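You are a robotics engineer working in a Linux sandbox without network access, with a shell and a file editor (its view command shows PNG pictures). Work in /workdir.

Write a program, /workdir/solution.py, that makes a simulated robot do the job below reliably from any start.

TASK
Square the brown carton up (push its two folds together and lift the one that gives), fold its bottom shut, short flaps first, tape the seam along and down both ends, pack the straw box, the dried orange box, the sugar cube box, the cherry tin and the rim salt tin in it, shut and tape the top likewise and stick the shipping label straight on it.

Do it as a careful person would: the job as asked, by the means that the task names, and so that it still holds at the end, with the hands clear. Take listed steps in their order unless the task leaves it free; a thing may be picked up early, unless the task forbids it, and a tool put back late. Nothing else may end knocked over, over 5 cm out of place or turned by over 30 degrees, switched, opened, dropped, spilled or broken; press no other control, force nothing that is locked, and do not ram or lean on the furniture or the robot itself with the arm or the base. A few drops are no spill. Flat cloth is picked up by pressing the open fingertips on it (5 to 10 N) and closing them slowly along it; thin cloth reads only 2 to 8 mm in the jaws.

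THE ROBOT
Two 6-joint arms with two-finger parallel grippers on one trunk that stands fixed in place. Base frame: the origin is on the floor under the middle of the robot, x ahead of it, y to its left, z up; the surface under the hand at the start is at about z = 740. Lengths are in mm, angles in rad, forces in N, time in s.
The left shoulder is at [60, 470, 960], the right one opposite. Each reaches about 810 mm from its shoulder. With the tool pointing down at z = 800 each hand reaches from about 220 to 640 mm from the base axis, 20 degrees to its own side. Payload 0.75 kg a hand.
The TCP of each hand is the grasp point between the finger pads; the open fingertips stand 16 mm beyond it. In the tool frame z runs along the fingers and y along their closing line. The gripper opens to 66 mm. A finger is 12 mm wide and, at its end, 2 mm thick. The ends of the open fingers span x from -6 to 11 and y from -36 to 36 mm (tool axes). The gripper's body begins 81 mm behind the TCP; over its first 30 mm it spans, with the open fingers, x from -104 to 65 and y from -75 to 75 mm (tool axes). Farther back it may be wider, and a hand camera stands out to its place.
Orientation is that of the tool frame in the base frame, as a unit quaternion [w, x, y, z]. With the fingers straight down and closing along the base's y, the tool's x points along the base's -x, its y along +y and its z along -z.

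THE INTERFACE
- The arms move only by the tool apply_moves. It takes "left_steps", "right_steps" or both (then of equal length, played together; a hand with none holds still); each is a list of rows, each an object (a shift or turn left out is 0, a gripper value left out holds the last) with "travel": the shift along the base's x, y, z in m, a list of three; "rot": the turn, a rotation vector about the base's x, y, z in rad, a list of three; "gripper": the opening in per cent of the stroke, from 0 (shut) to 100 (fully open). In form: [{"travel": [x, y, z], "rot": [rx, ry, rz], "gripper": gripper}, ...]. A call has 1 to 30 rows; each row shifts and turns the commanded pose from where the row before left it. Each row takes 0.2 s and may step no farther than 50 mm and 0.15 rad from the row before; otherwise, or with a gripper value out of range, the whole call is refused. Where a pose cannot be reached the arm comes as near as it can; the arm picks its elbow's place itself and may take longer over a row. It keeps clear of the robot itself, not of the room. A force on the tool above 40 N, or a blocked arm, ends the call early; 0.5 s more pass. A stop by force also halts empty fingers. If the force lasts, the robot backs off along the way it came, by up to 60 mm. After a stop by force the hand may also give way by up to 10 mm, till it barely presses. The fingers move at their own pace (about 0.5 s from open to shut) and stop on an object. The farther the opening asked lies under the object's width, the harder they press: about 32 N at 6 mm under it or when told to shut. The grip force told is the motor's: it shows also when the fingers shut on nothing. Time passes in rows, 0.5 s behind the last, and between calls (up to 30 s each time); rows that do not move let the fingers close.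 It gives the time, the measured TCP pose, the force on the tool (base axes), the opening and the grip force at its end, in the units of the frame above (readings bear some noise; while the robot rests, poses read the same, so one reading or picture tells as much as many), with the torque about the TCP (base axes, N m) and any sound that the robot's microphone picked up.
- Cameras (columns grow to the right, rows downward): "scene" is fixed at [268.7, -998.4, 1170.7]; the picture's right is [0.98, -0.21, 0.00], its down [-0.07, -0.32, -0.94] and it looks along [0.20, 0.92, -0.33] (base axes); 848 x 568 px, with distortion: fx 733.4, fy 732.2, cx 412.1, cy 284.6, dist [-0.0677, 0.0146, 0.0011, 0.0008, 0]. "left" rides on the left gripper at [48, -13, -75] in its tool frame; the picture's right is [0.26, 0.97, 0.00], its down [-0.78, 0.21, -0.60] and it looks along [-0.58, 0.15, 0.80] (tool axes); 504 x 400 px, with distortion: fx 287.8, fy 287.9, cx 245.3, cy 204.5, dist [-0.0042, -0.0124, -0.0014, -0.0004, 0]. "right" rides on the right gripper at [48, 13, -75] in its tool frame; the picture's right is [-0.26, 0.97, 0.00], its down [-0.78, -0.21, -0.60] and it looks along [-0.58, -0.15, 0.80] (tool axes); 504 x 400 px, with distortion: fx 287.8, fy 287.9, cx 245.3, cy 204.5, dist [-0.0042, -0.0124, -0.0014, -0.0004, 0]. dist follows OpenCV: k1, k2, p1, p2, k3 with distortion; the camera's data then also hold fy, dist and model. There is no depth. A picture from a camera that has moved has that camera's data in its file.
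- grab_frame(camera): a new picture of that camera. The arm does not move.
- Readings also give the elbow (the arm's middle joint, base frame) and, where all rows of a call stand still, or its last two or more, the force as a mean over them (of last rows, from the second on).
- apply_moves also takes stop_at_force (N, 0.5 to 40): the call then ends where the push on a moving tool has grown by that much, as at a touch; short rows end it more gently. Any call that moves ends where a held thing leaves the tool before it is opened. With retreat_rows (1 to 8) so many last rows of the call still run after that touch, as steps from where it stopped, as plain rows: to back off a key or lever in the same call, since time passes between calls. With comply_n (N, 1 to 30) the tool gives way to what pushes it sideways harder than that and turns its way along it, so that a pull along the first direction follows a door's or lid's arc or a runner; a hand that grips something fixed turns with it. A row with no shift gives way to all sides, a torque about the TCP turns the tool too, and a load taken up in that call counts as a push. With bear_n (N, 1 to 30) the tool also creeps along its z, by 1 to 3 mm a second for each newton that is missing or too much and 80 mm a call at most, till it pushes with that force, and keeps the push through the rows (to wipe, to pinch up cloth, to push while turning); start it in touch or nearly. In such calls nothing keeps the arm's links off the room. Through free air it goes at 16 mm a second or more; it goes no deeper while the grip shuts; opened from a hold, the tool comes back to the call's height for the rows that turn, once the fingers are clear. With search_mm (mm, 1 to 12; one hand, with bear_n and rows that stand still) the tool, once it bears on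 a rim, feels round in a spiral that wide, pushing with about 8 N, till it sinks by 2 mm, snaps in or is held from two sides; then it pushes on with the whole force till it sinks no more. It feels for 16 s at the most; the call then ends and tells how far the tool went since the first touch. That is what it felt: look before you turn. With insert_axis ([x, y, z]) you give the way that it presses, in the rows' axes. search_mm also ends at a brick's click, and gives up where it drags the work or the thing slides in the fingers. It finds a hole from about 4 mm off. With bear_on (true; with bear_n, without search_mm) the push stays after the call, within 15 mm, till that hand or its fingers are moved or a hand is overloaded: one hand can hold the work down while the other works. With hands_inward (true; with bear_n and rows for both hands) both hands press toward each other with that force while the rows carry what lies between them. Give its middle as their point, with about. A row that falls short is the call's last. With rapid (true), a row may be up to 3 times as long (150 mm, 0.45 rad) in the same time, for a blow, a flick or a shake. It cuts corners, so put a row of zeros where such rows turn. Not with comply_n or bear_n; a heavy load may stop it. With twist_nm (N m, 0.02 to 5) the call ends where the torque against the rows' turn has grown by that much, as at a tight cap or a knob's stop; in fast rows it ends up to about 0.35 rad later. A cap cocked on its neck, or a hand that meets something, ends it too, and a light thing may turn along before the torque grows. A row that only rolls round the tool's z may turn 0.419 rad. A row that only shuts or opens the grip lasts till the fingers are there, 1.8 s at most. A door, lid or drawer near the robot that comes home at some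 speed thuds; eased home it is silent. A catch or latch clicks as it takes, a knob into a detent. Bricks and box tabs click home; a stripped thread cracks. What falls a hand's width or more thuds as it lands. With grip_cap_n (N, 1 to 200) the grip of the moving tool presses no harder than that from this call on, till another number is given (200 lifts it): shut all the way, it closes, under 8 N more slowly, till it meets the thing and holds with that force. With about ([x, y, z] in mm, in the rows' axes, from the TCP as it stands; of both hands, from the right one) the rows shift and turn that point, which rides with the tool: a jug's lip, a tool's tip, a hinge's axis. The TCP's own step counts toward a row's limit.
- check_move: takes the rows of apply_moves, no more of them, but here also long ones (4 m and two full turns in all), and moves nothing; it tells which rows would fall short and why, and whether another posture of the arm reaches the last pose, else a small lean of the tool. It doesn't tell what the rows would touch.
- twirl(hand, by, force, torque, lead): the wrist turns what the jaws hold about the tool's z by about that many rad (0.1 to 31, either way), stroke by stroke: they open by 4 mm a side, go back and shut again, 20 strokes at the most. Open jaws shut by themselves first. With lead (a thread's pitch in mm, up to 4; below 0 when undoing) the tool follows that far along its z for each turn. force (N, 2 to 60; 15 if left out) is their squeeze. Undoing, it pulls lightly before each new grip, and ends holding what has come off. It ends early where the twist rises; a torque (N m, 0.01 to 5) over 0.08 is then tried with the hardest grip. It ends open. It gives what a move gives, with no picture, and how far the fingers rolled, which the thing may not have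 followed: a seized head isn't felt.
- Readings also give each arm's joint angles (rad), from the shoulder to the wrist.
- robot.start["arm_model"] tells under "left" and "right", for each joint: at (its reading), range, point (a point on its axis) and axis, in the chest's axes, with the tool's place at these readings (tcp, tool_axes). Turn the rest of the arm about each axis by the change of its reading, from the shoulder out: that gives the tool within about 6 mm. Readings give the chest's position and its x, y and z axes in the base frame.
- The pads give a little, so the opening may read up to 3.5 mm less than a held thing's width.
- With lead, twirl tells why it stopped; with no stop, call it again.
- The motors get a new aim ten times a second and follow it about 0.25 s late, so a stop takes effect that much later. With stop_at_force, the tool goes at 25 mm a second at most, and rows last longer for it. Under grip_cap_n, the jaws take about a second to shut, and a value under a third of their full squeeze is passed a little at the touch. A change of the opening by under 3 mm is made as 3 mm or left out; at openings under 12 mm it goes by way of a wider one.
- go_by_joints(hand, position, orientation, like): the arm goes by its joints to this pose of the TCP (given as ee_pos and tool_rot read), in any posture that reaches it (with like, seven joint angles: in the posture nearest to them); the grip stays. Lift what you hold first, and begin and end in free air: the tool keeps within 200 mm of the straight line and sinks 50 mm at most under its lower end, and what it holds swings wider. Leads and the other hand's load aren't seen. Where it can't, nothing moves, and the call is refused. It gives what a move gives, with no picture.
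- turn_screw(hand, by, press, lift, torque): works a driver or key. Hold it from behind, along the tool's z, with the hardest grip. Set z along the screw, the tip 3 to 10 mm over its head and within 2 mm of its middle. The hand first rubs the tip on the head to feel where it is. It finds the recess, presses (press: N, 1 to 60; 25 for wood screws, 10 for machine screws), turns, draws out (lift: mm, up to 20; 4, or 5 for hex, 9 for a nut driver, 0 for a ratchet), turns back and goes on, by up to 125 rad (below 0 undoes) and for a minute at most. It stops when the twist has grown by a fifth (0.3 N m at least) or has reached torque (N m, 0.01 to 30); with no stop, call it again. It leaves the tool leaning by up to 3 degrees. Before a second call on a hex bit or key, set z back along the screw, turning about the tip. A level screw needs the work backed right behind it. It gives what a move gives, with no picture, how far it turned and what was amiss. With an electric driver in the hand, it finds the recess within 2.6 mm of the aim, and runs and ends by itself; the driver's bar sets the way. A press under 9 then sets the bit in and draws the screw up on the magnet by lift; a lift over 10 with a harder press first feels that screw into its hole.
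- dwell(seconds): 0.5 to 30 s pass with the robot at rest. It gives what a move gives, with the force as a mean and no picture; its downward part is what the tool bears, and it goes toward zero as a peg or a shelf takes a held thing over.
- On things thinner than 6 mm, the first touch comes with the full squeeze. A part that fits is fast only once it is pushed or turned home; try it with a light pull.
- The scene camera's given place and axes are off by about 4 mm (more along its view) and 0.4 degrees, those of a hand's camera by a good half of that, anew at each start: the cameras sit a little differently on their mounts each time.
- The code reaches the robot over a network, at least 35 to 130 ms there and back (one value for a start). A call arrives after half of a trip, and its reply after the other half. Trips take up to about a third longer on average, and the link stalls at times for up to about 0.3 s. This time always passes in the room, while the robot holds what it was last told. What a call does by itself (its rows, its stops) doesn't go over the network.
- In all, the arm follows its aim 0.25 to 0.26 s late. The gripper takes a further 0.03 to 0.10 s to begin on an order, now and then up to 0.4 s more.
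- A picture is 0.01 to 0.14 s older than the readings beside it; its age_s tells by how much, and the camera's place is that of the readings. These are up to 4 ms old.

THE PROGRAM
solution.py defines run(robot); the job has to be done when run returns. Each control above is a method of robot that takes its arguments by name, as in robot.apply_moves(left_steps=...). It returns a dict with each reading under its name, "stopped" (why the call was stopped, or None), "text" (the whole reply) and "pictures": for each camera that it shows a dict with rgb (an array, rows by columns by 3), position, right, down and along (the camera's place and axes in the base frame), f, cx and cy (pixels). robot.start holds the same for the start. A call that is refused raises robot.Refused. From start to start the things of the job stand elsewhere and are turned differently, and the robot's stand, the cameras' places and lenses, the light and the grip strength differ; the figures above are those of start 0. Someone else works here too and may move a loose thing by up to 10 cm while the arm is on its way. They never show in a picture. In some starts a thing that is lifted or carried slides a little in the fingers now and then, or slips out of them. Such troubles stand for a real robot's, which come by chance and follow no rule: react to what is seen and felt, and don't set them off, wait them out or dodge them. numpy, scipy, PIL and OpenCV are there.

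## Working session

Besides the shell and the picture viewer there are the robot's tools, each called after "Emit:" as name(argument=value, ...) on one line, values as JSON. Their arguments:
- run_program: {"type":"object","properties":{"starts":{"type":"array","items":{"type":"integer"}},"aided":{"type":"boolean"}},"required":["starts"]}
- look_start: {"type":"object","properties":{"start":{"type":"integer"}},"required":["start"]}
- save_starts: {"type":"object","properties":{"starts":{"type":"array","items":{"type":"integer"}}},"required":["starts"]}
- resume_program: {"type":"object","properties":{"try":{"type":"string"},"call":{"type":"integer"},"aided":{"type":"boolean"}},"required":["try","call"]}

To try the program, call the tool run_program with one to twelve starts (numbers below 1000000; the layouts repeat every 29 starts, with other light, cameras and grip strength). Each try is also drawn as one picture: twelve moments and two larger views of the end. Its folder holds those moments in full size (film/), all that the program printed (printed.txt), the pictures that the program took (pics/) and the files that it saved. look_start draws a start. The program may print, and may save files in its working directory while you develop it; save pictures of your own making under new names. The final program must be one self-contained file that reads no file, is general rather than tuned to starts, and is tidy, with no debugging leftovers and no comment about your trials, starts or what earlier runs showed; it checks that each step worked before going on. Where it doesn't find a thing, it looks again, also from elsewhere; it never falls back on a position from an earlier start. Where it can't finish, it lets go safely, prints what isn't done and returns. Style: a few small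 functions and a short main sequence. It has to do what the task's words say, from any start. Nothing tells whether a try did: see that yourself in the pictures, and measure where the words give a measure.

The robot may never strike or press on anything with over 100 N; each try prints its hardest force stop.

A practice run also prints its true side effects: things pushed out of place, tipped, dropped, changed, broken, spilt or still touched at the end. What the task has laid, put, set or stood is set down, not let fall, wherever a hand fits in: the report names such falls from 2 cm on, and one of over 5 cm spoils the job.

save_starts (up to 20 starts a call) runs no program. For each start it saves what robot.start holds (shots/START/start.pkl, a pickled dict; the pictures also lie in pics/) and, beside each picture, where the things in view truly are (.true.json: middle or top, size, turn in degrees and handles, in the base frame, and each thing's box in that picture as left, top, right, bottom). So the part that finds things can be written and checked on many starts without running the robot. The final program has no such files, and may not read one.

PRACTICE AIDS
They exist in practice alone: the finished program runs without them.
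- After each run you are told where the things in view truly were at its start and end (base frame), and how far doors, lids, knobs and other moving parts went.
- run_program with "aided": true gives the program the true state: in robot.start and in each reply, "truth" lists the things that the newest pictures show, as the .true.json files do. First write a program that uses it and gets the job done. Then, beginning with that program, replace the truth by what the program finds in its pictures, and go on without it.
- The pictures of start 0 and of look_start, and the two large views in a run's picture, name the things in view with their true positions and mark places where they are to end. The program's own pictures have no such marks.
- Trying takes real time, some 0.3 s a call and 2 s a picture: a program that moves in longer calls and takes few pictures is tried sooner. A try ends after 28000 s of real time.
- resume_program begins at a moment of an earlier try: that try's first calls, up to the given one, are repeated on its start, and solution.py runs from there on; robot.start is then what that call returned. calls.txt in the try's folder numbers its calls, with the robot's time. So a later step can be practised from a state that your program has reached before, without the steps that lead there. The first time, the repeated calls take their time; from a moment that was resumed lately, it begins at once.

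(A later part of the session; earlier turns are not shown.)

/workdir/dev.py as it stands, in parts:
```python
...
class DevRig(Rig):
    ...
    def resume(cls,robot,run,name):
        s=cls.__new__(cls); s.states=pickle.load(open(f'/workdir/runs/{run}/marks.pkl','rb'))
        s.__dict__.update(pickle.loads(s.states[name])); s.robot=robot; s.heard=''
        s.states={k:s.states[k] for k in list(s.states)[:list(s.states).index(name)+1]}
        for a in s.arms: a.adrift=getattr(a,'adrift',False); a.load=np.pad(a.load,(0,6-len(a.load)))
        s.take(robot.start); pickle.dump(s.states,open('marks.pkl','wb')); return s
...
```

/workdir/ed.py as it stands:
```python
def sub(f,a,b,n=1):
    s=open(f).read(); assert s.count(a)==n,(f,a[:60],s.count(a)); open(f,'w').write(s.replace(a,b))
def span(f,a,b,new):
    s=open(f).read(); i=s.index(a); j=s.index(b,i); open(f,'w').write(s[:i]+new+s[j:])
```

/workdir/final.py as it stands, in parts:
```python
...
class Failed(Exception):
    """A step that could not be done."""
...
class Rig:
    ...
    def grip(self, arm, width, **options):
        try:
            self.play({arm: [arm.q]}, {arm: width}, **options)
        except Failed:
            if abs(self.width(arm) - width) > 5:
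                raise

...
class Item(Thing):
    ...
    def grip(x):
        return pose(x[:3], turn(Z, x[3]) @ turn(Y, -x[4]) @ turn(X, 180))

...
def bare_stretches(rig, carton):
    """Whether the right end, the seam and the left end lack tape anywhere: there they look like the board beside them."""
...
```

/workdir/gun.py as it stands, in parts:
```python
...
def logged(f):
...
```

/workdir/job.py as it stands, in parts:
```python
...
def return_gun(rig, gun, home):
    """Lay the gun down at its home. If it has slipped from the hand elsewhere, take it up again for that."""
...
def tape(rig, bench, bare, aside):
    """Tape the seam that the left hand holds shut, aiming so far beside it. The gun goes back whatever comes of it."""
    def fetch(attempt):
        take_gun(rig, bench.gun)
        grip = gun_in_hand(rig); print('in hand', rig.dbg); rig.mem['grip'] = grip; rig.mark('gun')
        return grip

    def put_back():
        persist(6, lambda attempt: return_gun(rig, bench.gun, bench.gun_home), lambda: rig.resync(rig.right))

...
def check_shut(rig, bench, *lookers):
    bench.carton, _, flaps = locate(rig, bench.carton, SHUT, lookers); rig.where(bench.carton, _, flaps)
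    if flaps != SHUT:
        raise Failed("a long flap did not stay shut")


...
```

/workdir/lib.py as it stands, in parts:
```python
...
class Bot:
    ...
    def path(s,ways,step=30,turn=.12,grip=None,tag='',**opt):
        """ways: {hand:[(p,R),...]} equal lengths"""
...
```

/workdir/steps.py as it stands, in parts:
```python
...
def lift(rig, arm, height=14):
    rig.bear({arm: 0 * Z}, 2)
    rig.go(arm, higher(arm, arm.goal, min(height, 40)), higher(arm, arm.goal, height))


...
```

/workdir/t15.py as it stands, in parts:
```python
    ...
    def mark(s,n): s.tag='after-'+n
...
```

View /workdir/runs/113_start211/film.png

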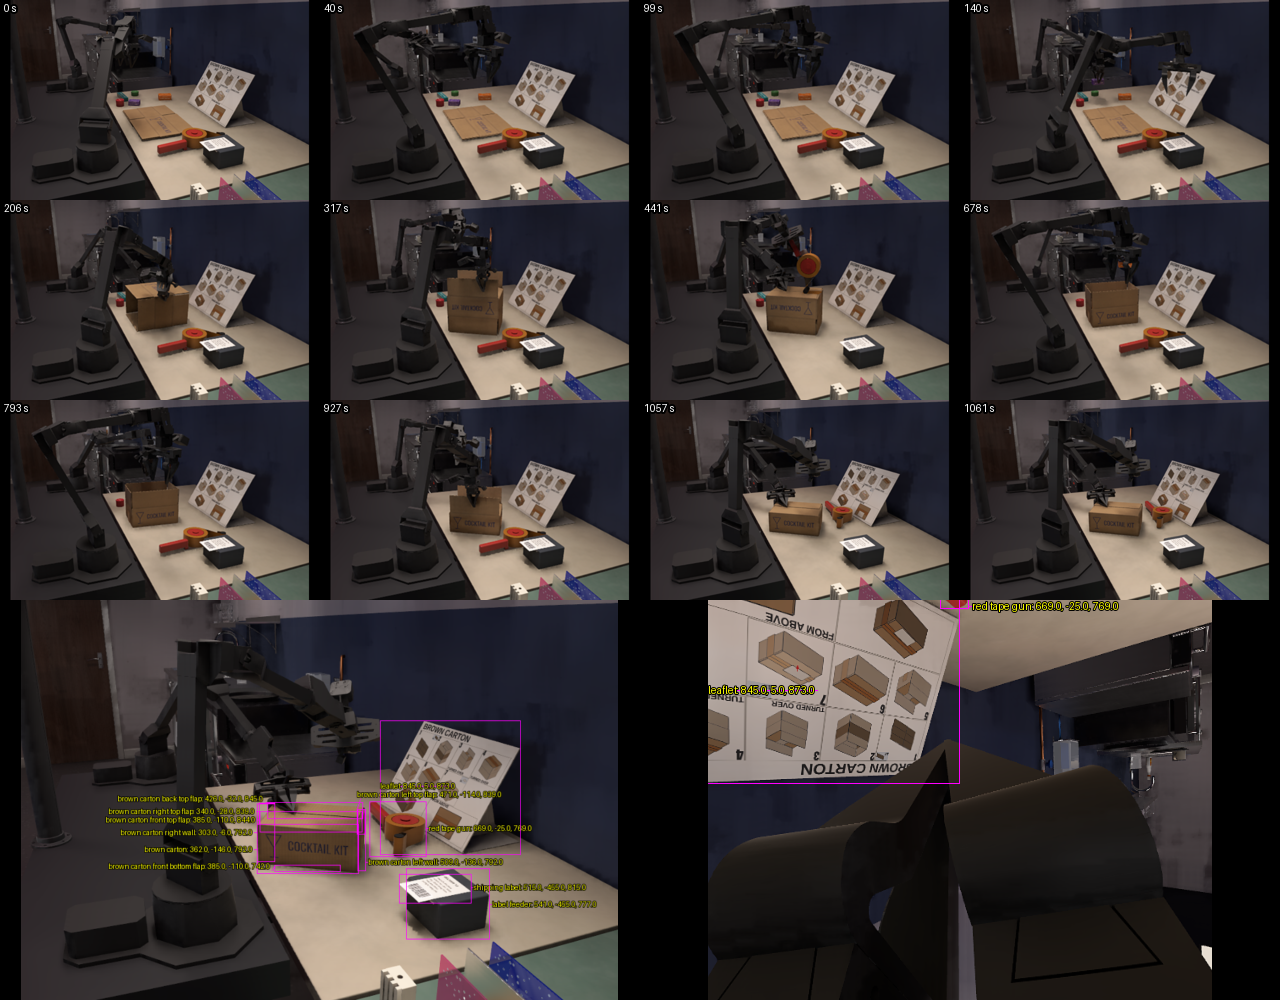

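```bash
cd /workdir && python3 - <<'E'
import re,glob
rows=[]
for f in sorted(glob.glob('runs/09[4-9]_*/log.txt')+glob.glob('runs/1[01]*_*/log.txt')):
    g=t=h=None
    for l in open(f):
        m=re.match(r'#\d+ (\w+) gun .*grip at \[(.*?)\] beta ([\d.-]+) w ([\d.]+) F ([\d.]+)',l)
        if m:
            v=[float(x) for x in m[2].split()]
            if m[1]=='gripped': g=v
            if m[1]=='tight': t=v+[float(m[3]),float(m[5])]
            if m[1]=='hanging': h=v+[float(m[3])]
        m=re.match(r'in hand \(array\(\[(.*?)\]',l)
        if m and g and t and h:
            e=[float(x) for x in m[1].split(',')]
            rows.append((h[2],f[5:-8],g[2],t[2],t[3],t[4],h[0],h[3],e))
rows.sort()
print(len(rows))
for r in rows[:8]+rows[-22:]: print(r)
import numpy as np
print(np.percentile([r[0] for r in rows],[1,10,50,90,97]), np.percentile([r[-1][2]-r[0] for r in rows],[1,10,50,90,99]))
print(np.percentile([r[6] for r in rows],[0,1,10,50,90,97,100]), np.percentile([r[-1][0]-r[6] for r in rows],[1,10,50,90,99]))
E
cat runs/111_start203/printed.txt | cut -c1-200
```

```text
104
(-18.7, '094_start52', -3.9, -10.4, 41.7, 21.1, -52.9, 47.7, [-51.88, -17.2, -10.98, 0.23, 47.32])
(-16.6, '108_start122', -4.9, -10.6, 41.8, 32.9, -52.4, 47.0, [-50.52, -16.16, -10.61, -0.04, 44.23])
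(-15.9, '104_start100', -4.6, -10.6, 41.8, 32.8, -56.0, 46.5, [-53.52, -15.54, -12.8, 0.36, 46.88])
(-15.4, '104_start100', -4.3, -10.5, 42.4, 32.7, -55.2, 46.3, [-53.04, -15.81, -12.37, 0.39, 46.88])
(-15.2, '104_start93', -3.1, -9.0, 40.8, 21.6, -53.5, 47.8, [-51.2, -15.85, -10.3, 0.08, 48.28])
(-14.4, '094_start35', -3.3, -9.0, 40.9, 32.7, -52.1, 44.0, [-49.68, -18.05, -9.62, 0.09, 42.51])
(-13.7, '104_start100', -5.5, -12.3, 42.9, 31.8, -62.5, 48.3, [-61.41, -15.42, -10.03, 0.07, 48.94])
(-13.2, '094_start52', 1.0, -4.1, 40.1, 21.1, -51.6, 48.6, [-50.88, -17.1, -5.57, 0.44, 48.72])
(-2.9, '104_start102', -0.7, -4.0, 40.0, 19.4, -54.3, 50.6, [-53.46, -15.36, -2.84, 0.35, 51.67])
(-2.7, '097_start83', -3.7, -9.9, 40.3, 24.3, -53.8, 42.2, [-52.23, -16.22, -6.11, 0.71, 41.78])
(-2.6, '097_start74', -1.2, -5.6, 39.7, 32.8, -52.2, 46.1, [-48.94, -18.2, -4.65, 0.22, 44.7])
(-2.6, '108_start125', -1.0, -4.6, 40.7, 30.4, -56.2, 49.7, [-55.8, -16.51, -0.85, -0.75, 48.77])
(-2.3, '104_start95', -0.8, -6.0, 40.5, 32.0, -51.1, 41.8, [-49.23, -15.67, -4.74, 0.62, 41.23])
(-2.1, '104_start89', -2.8, -10.2, 41.0, 32.2, -55.5, 41.8, [-51.75, -16.59, -7.19, 0.52, 41.02])
(-1.9, '104_start87', -1.1, -2.3, 39.9, 29.2, -50.9, 42.2, [-48.99, -16.37, -2.42, 0.29, 42.03])
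(-1.7, '104_start89', -1.8, -9.2, 40.5, 32.5, -55.1, 41.2, [-51.73, -17.11, -6.39, 0.28, 41.21])
(-1.5, '112_start203', 0.0, -1.4, 40.0, 23.4, -51.4, 40.6, [-52.16, -16.22, 1.34, -0.82, 39.35])
(-1.4, '094_start29', -0.8, -1.9, 39.9, 32.4, -49.5, 39.9, [-49.7, -17.46, 0.18, -0.62, 38.85])
(-1.1, '094_start31', -2.5, -7.7, 41.4, 30.6, -51.0, 40.9, [-49.0, -17.31, -7.15, 0.37, 40.51])
(-0.8, '097_start59', 1.7, -2.6, 40.2, 31.8, -51.9, 45.5, [-51.58, -16.03, -1.0, 0.86, 45.05])
(-0.6, '097_start84', -3.7, -10.0, 41.1, 32.3, -55.3, 47.5, [-52.67, -15.92, -7.76, 0.17, 47.15])
(-0.0, '097_start84', -2.8, -10.0, 40.4, 32.7, -52.0, 46.3, [-49.76, -15.12, -7.99, 0.45, 46.54])
(0.2, '097_start67', -2.3, -5.6, 40.4, 23.3, -55.6, 52.7, [-53.29, -14.89, -2.68, 0.57, 52.29])
(0.3, '112_start200', -2.5, -8.9, 40.4, 23.2, -52.6, 45.2, [-51.39, -17.46, -4.71, -0.05, 44.09])
(2.4, '112_start200', -2.4, -7.4, 40.1, 22.7, -51.3, 41.3, [-51.09, -17.3, -2.04, -0.18, 40.75])
(2.5, '104_start105', -1.5, -6.7, 39.5, 19.9, -52.1, 43.5, [-52.17, -15.34, -2.49, 0.44, 43.5])
(4.5, '108_start113', -2.6, -7.1, 39.6, 32.0, -51.8, 39.7, [-50.79, -15.07, -2.63, 0.17, 38.98])
(5.0, '108_start113', -0.3, -5.6, 39.7, 32.5, -49.4, 39.8, [-48.6, -14.8, -2.23, 0.17, 39.45])
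(10.1, '104_start105', -2.2, -8.2, 40.0, 19.5, -56.4, 47.7, [-57.03, -15.11, 5.33, 0.1, 47.44])
(30.3, '112_start211', -2.4, 28.5, 31.3, 24.7, -51.8, 41.0, [-51.09, -13.93, 28.64, -0.7, 38.92])
[-16.579 -12.64   -6.5    -0.89    4.32 ] [-7.2279 -4.746   0.85    4.9     7.6027]
[-62.5   -57.6   -56.07  -52.85  -50.66  -49.545 -48.7  ] [-1.2673 -0.516   1.18    2.572   3.7985]
Trying again, as the tape does not cover the seam and both ends.
Trying again, as the tape does not cover the seam and both ends.
Trying again, as a move was cut short (stopped in row 13 (right hand): the held thing left the tool; the commanded pose is now the measured one).
Trying again, as the tape does not cover the seam and both ends.
Trying again, as the tape does not cover the seam and both ends.
Stopped, as the tape does not cover the seam and both ends. Not done: shutting and taping the top; sticking the label on.
```

```bash
cd /workdir && python3 - <<'E'
from ed import *
sub('job.py',"""rig.mem['grip'] = grip; rig.mark('gun')
        return grip
""","""rig.mem['grip'] = grip; rig.mark('gun')
        if grip[2, 3] > 14:
            raise Failed("the tape gun has slid to the fingertips")
        return grip
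""")
E
cat > solution.py <<'E'
import sys; sys.path.insert(0,'/workdir')
from gun import *
import job, steps
def go(robot):
    rig=DevRig.resume(robot,'112_start211','gun2'); b=rig.mem['bench']
    job.return_gun(rig,b.gun,b.gun_home)
    job.tape(rig,b,(True,True,True),0)
    lift(rig, rig.left, 100)
    job.check_shut(rig, b, *rig.arms)
    print(bare_stretches(rig,b.carton))
run=logged(go)
E
```

```text
(no output)
```

Emit:
resume_program(try="112_start211", call=638, aided=true)

```text
start 211: the program ran to its end; ended at 1210 s after 98 calls; force stops 0; side effects: none; picture: runs/114_start211/film.png
truly, at the start (base frame, mm): brown carton middle [425.0, 85.0, 742.0], turned -90.0 degrees; straw box middle [342.0, 440.0, 753.0], turned 95.0 degrees; brown carton inside top [380.0, 85.0, 828.0], turned -90.0 degrees; dried orange box middle [608.0, 329.0, 757.0], turned -16.0 degrees; sugar cube box middle [386.0, 292.0, 755.0], turned 154.0 degrees; cherry tin middle [297.0, 305.0, 760.0], turned -78.0 degrees; rim salt tin middle [442.0, 484.0, 754.0], turned -139.0 degrees; shipping label middle [515.0, -455.0, 815.0], turned -90.0 degrees; brown carton back bottom flap middle [331.0, -85.0, 752.0], turned to 0.0 degrees (shut 90.0, open 0.0); brown carton front bottom flap middle [331.0, 85.0, 742.0], turned to 0.0 degrees (shut 90.0, open 0.0); brown carton right bottom flap middle [335.0, -120.0, 745.0], turned to -0.0 degrees (shut 90.0, open 0.0); brown carton left bottom flap middle [335.0, 120.0, 749.0], turned to 0.0 degrees (shut 90.0, open 0.0); brown carton back wall middle [425.0, -85.0, 752.0], turned to 178.0 degrees (shut 90.0, open 0.0); brown carton right wall middle [425.0, -120.0, 745.0], turned to 2.0 degrees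 (shut 90.0, open 0.0); brown carton left wall middle [425.0, 120.0, 749.0], turned to 2.0 degrees (shut 90.0, open 0.0); brown carton back top flap middle [519.0, -85.0, 752.0], turned to 0.0 degrees (shut 90.0, open 0.0)
truly, at the end (base frame, mm): brown carton middle [362.0, -146.0, 792.0], turned 148.0 degrees; shipping label middle [515.0, -455.0, 815.0], turned -90.0 degrees; grooved post middle [293.0, -715.0, 797.0], turned 0.0 degrees; label feeder middle [541.0, -455.0, 777.0], turned -90.0 degrees; red tape gun middle [470.0, -308.0, 769.0], turned 6.0 degrees; brown carton front top flap middle [385.0, -110.0, 843.0], turned to 90.1 degrees (shut 90.0, open 0.0); pink star pane middle [380.0, -760.0, 799.0], turned -90.0 degrees; brown carton left top flap middle [471.0, -114.0, 839.0], turned to 90.0 degrees (shut 90.0, open 0.0)
truly, parts that move: brown carton back bottom flap turns from 90 (shut) to 0 (open) degrees: 0 at the start, 0 to 0 on the way, 0 at the end; brown carton front bottom flap turns from 90 (shut) to 0 (open) degrees: 0 at the start, 0 to 90 on the way, 90 at the end; brown carton right bottom flap turns from 90 (shut) to 0 (open) degrees: -0 at the start, -0 to -0 on the way, -0 at the end; brown carton left bottom flap turns from 90 (shut) to 0 (open) degrees: 0 at the start, 0 to 0 on the way, 0 at the end; brown carton back wall turns from 90 (shut) to 0 (open) degrees: 178 at the start, 92.2 to 178 on the way, 92.2 at the end; brown carton right wall turns from 90 (shut) to 0 (open) degrees: 2 at the start, 2 to 87.8 on the way, 87.8 at the end; brown carton left wall turns from 90 (shut) to 0 (open) degrees: 2 at the start, 2 to 87.8 on the way, 87.8 at the end; brown carton back top flap turns from 90 (shut) to 0 (open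) degrees: 0 at the start, 0 to 90.3 on the way, 90.3 at the end
 ['gun22 at call 664']
```

```bash
cd /workdir; cut -c1-170 runs/114_start211/log.txt
```

```text
#642 back gun [457.0, -312.0, 923.0] 6.0 55 780.0 grip at [-53.7 -16.5  26.1] beta 41.1 w 21.8 F 24.7 e [ 3. -0.  2.] [ 0.04  1.66 -2.9 ] 
#643 nose down gun [484.0, -307.0, 816.0] 5.0 20 733.0 grip at [-52.9 -16.8  27.9] beta 32.8 w 21.8 F 25.1 e [2. 2. 3.] [-0.1   0.72 -2.78] 
#645 lying gun [467.0, -309.0, 769.0] 5.0 0 740.0 grip at [-46.7 -16.9   7.5] beta 13.7 w 21.8 F 13.9 e [8. 2. 8.] [-0.18  0.39 -2.66] 
#647 let go gun [467.0, -309.0, 769.0] 5.0 0 740.0 grip at [-54.5 -17.  141.1] beta 11.8 w 45.9 F 0.1 e [ 1.  0. -2.] [-0.09  0.84 -2.78] 
#649 tape g seen true [467.0, -309.0, 769.0] 5.0 tilt 0  est [ 467.8 -311.5    4.8] score 0.85 m 0.99
#651 tape g seen true [467.0, -309.0, 769.0] 5.0 tilt 0  est [ 468.4 -311.9    5.1] score 0.85 m 1.00
#658 gripped gun [467.0, -308.0, 769.0] 6.0 0 740.0 grip at [-47.5 -17.3  -0.8] beta 12.5 w 21.8 F 12.6 e [1. 1. 1.] [-0.18  0.4  -2.67] 
#660 tight gun [496.0, -306.0, 835.0] 6.0 28 736.0 grip at [-53.3 -16.9  -6. ] beta 40.4 w 21.8 F 24.8 e [-2.  1. -2.] [-0.1   0.72 -2.79] 
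#661 lifted gun [482.0, -309.0, 936.0] 6.0 64 785.0 grip at [-53.2 -16.8  -9.2] beta 49.8 w 21.8 F 24.8 e [-1. -1. -0.] [ 0.04  1.67 -2.9 ] 
#663 hanging gun [415.0, -425.0, 1026.0] 60.0 100 869.0 grip at [-53.  -19.2  -4.3] beta 50.1 w 21.8 F 24.7 e [ 0. -1. -1.] [ 0.88  1.23 -1.52] 
in hand (array([-51.75, -14.74,  -5.82,  -0.13,  48.7 ]), np.float64(0.580952380952381))
== mark gun22 at call 664
#667 to [-152   55   11] beta 50 roller -153 48 across -9 psi 11 F -0 1 e [0. 1. 6.] #667  front [362.0, -146.0, 792.0] 148.0 90 in [408.0, -73.0, 748.0] 148.0 kT=89 fB=9
#668 to [-148   55   11] beta 50 roller -147 49 across -9 psi 10 F -3 -4 e [-0.  0.  4.] #668  =
#669 to [-148   55   11    4] beta 50 roller -149 54 across -5 psi 11 F -6 -3 e [ 1. -2. -0.] #669  =
#673 to [-136   55   11    4] beta 51 roller -136 58 across -5 psi 12 F -11 -4 e [ 5. -2. -3.] #673  =
  #674 >> ['heard: rip, snap, rip']
#674 to [-134   13   14    4] beta 50 roller -138 17 across -4 psi 16 F -5 -10 e [ 6. -3. -5.] #674  =
#675 to [-148   13   14    4] beta 50 roller -151 10 across -2 psi 14 F 6 -8 e [1. 1. 3.] #675  =
#676 to [-148    3   16    4] beta 50 roller -147 -0 across -5 psi 16 F -4 -4 e [ 2. -1.  4.] #676  =
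#679 to [-136    3   16    4] beta 50 roller -138 9 across -2 psi 17 F -9 -2 e [ 3. -0. -6.] #679  =
#680 to [-136    3   16    4] beta 50 roller -137 9 across -0 psi 17 F -8 -3 e [ 3. -0. -6.] #680  =
#681 to [-108  -15   24] beta 51 roller -108 -13 across -8 psi 23 F -3 -2 e [ 0. -2. -1.] #681  =
again (array([-54.97, -15.45,  -4.62,  -0.82,  49.51]), np.float64(0.5327102803738317))
#683 to [-108  -15   24] beta 50 roller -106 -14 across -1 psi 24 F -1 -11 e [ 2. -1. -3.] #683  =
  #684 >> ['heard: rip']
#684 to [-108  -12   24] beta 50 roller -101 -10 across -0 psi 23 F -1 5 e [ 3. -0. -3.] #684  front [362.0, -146.0, 792.0] 148.0 90 in [408.0, -73.0, 748.0] 148.0 kT=90 
  #685 >> ['heard: rip']
#685 to [-60 -12  26] beta 50 roller -55 -10 across 1 psi 25 F -1 2 e [ 1.  0. -3.] #685  =
  #691 >> ['heard: rip, rip, rip, rip']
#691 to [123 -12  53] beta 50 roller 128 -6 across 4 psi 52 F -8 -4 e [ 2.  1. -7.] #691  =
#692 to [148 -12  55] beta 50 roller 153 -16 across 2 psi 54 F -11 -5 e [1. 1. 4.] #692  =
#693 to [148 -12  55] beta 50 roller 154 -16 across 3 psi 53 F -10 -5 e [2. 2. 4.] #693  =
#694 to [148   0  55] beta 50 roller 156 -3 across 2 psi 53 F 3 -1 e [3. 1. 5.] #694  =
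  #696 >> ['heard: rip']
#696 to [136   0  55] beta 50 roller 136 9 across 0 psi 51 F 14 -4 e [-5. -2. -1.] #696  =
#697 to [135   0  55] beta 50 roller 134 8 across 2 psi 52 F 15 -4 e [-4. -1. -1.] #697  =
#698 to [148   0  55] beta 50 roller 155 10 across 1 psi 50 F -12 -5 e [ 1. -0.  1.] #698  =
#699 to [148  13  55] beta 50 roller 157 22 across 1 psi 50 F 2 -1 e [1. 0. 2.] #699  =
  #701 >> ['heard: rip']
#701 to [136  13  55] beta 49 roller 137 25 across 2 psi 50 F 15 -5 e [-5. -1. -1.] #701  =
#702 to [134  13  55] beta 50 roller 137 25 across 1 psi 50 F 16 -5 e [-4. -1. -1.] #702  =
#703 to [148  13  55] beta 50 roller 154 22 across 1 psi 50 F -11 -4 e [-1. -0.  2.] #703  =
#704 to [148  30  55] beta 50 roller 157 39 across 1 psi 49 F 2 -0 e [-1.  0.  4.] #704  =
#707 to [136  30  55] beta 50 roller 136 43 across 3 psi 51 F 9 -8 e [-5. -2. -3.] #707  =
  #708 >> ['heard: rip, snap, rip']
#708 to [134  60  55] beta 50 roller 136 69 across 0 psi 50 F 7 1 e [-6. -2.  2.] #708  =
  #709 >> ['heard: snap']
#709 to [162 -35  24] beta 50 roller 177 -27 across 3 psi 18 F 0 -11 e [ 0.  1. -2.] #709  =
rips True
#715 back gun [480.0, -309.0, 930.0] 3.0 64 778.0 grip at [-61.6 -17.3  -9.6] beta 49.4 w 21.8 F 24.7 e [-1.  1.  1.] [ 0.04  1.66 -2.89] 
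#716 nose down gun [502.0, -303.0, 838.0] 5.0 30 736.0 grip at [-62.6 -17.7  -6.8] beta 42.2 w 21.8 F 24.5 e [3. 3. 6.] [-0.1   0.73 -2.78] 
#718 lying gun [470.0, -308.0, 769.0] 6.0 0 740.0 grip at [-58.  -17.4   0.1] beta 11.8 w 21.8 F 12.2 e [0. 0. 0.] [-0.19  0.4  -2.66] 
#720 let go gun [470.0, -308.0, 769.0] 6.0 0 740.0 grip at [-58.3 -15.5 140.1] beta 11.6 w 45.9 F 0.0 e [-0.  2. -3.] [-0.1   0.85 -2.77] 
#722 tape g seen true [470.0, -308.0, 769.0] 6.0 tilt 0  est [ 470.6 -311.7    5.5] score 0.86 m 1.00
#727 located [407.2 -74.  792.8] 57.1 sq 87.4 [90 90 90 90] m 0.84 | #727  =
  tape [0.85 0.81 0.83 0.81 0.8  0.8  0.81 0.82 0.79 0.77 0.77 0.74 0.76 0.75 0.72 0.72 0.69 0.7  0.67 0.63 0.6  0.6  0.58] [0.04 0.03 0.04 0.04 0.05 0.03 0.02 0.03 0.03 
  tape [0.16 0.15 0.11] [0.16 0.17 0.16]
  tape [0.81 0.67 0.54] [-0.    0.02  0.06]
(np.False_, np.False_, np.False_)
DONE
```

```bash
cd /workdir && python3 merge.py && cp final.py solution.py && for f in core see steps job; do cp $f.py ${f}_115.py; done && cp final.py final_115.py && python3 -c "import solution" && diff final_111.py solution.py; wc -l solution.py; awk '{ if (length>m) m=length } END {print m}' solution.py
```

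```text
2148 lines; longest 125 ; semicolons: []
1483c1483
< def taping(carton, grip, along, down, lean):
---
> def taping(carton, grip, along, down, lean, across=0):
1486c1486
<     return carton @ pose((along, 0, ON_BOTTOM - down), axes) @ pose(-ROLLER) @ grip
---
>     return carton @ pose((along, across, ON_BOTTOM - down), axes) @ pose(-ROLLER) @ grip
1490c1490
<     """The gun in the right hand, at work on the carton. Each stage of its way is an along, a down and a lean."""
---
>     """The gun in the right hand, at work on the carton. The stages of its way are as taping() takes them."""
1512c1512
<             if side < 0 and force > 7:
---
>             if side < 0 and force > 7 and run is runs[0]:
1518c1518
<             if side < 0:
---
>             if side < 0 and run is runs[0]:
1527c1527
<         self.roll([(-END, -12, 22), (-END + 12, -18, 23), (-102, -15, 24)])
---
>         self.roll([(-END, -12, 22), (-END + 12, -18, 23), (-108, -15, 24)])
1529,1530c1529,1530
<         self.roll([(-102, -15, 24)])
<         self.roll([(-102, -12, 24)] * 3, -Z * 7)
---
>         self.roll([(-108, -15, 24)])
>         self.roll([(-108, -12, 24)] * 3, -Z * 7)
1544c1544
<     roller.on_end(-1, 1 * bare[0], (55, 11), [(55, 11), (28, 11), (9, 15)])
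---
>     roller.on_end(-1, 1 * bare[0], (55, 11), [(55, 11, 4), (28, 11, 4), (13, 14, 4)], [(3, 16, 4)])
1718c1718
<             stages = (-END, 9, 15), (0, -12, 32), (END + 12, -12, 55)
---
>             stages = (-END, 3, 16), (0, -12, 32), (END + 12, -12, 55)
2007,2008c2007,2008
< def tape(rig, bench, bare):
<     """Tape the seam that the left hand holds shut. The gun goes back to its place whatever comes of it."""
---
> def tape(rig, bench, bare, aside):
>     """Tape the seam that the left hand holds shut, aiming so far beside it. The gun goes back whatever comes of it."""
2011a2012,2013
>         if grip[2, 3] > 14:
>             raise Failed("the tape gun has slid to the fingertips")
2021c2023
<         tape_seam(rig, bench.carton, persist(3, fetch, put_back), bare)
---
>         tape_seam(rig, bench.carton @ pose(Y * aside), persist(3, fetch, put_back), bare)
2050c2052
<         tape(rig, bench, bare)
---
>         tape(rig, bench, bare, (0, 5, -6, 2, 8)[attempt] * (flaps == SHUT))
2058c2060
<     retry(rig, seam, 4)
---
>     retry(rig, seam, 5)
2147 solution.py
125
```

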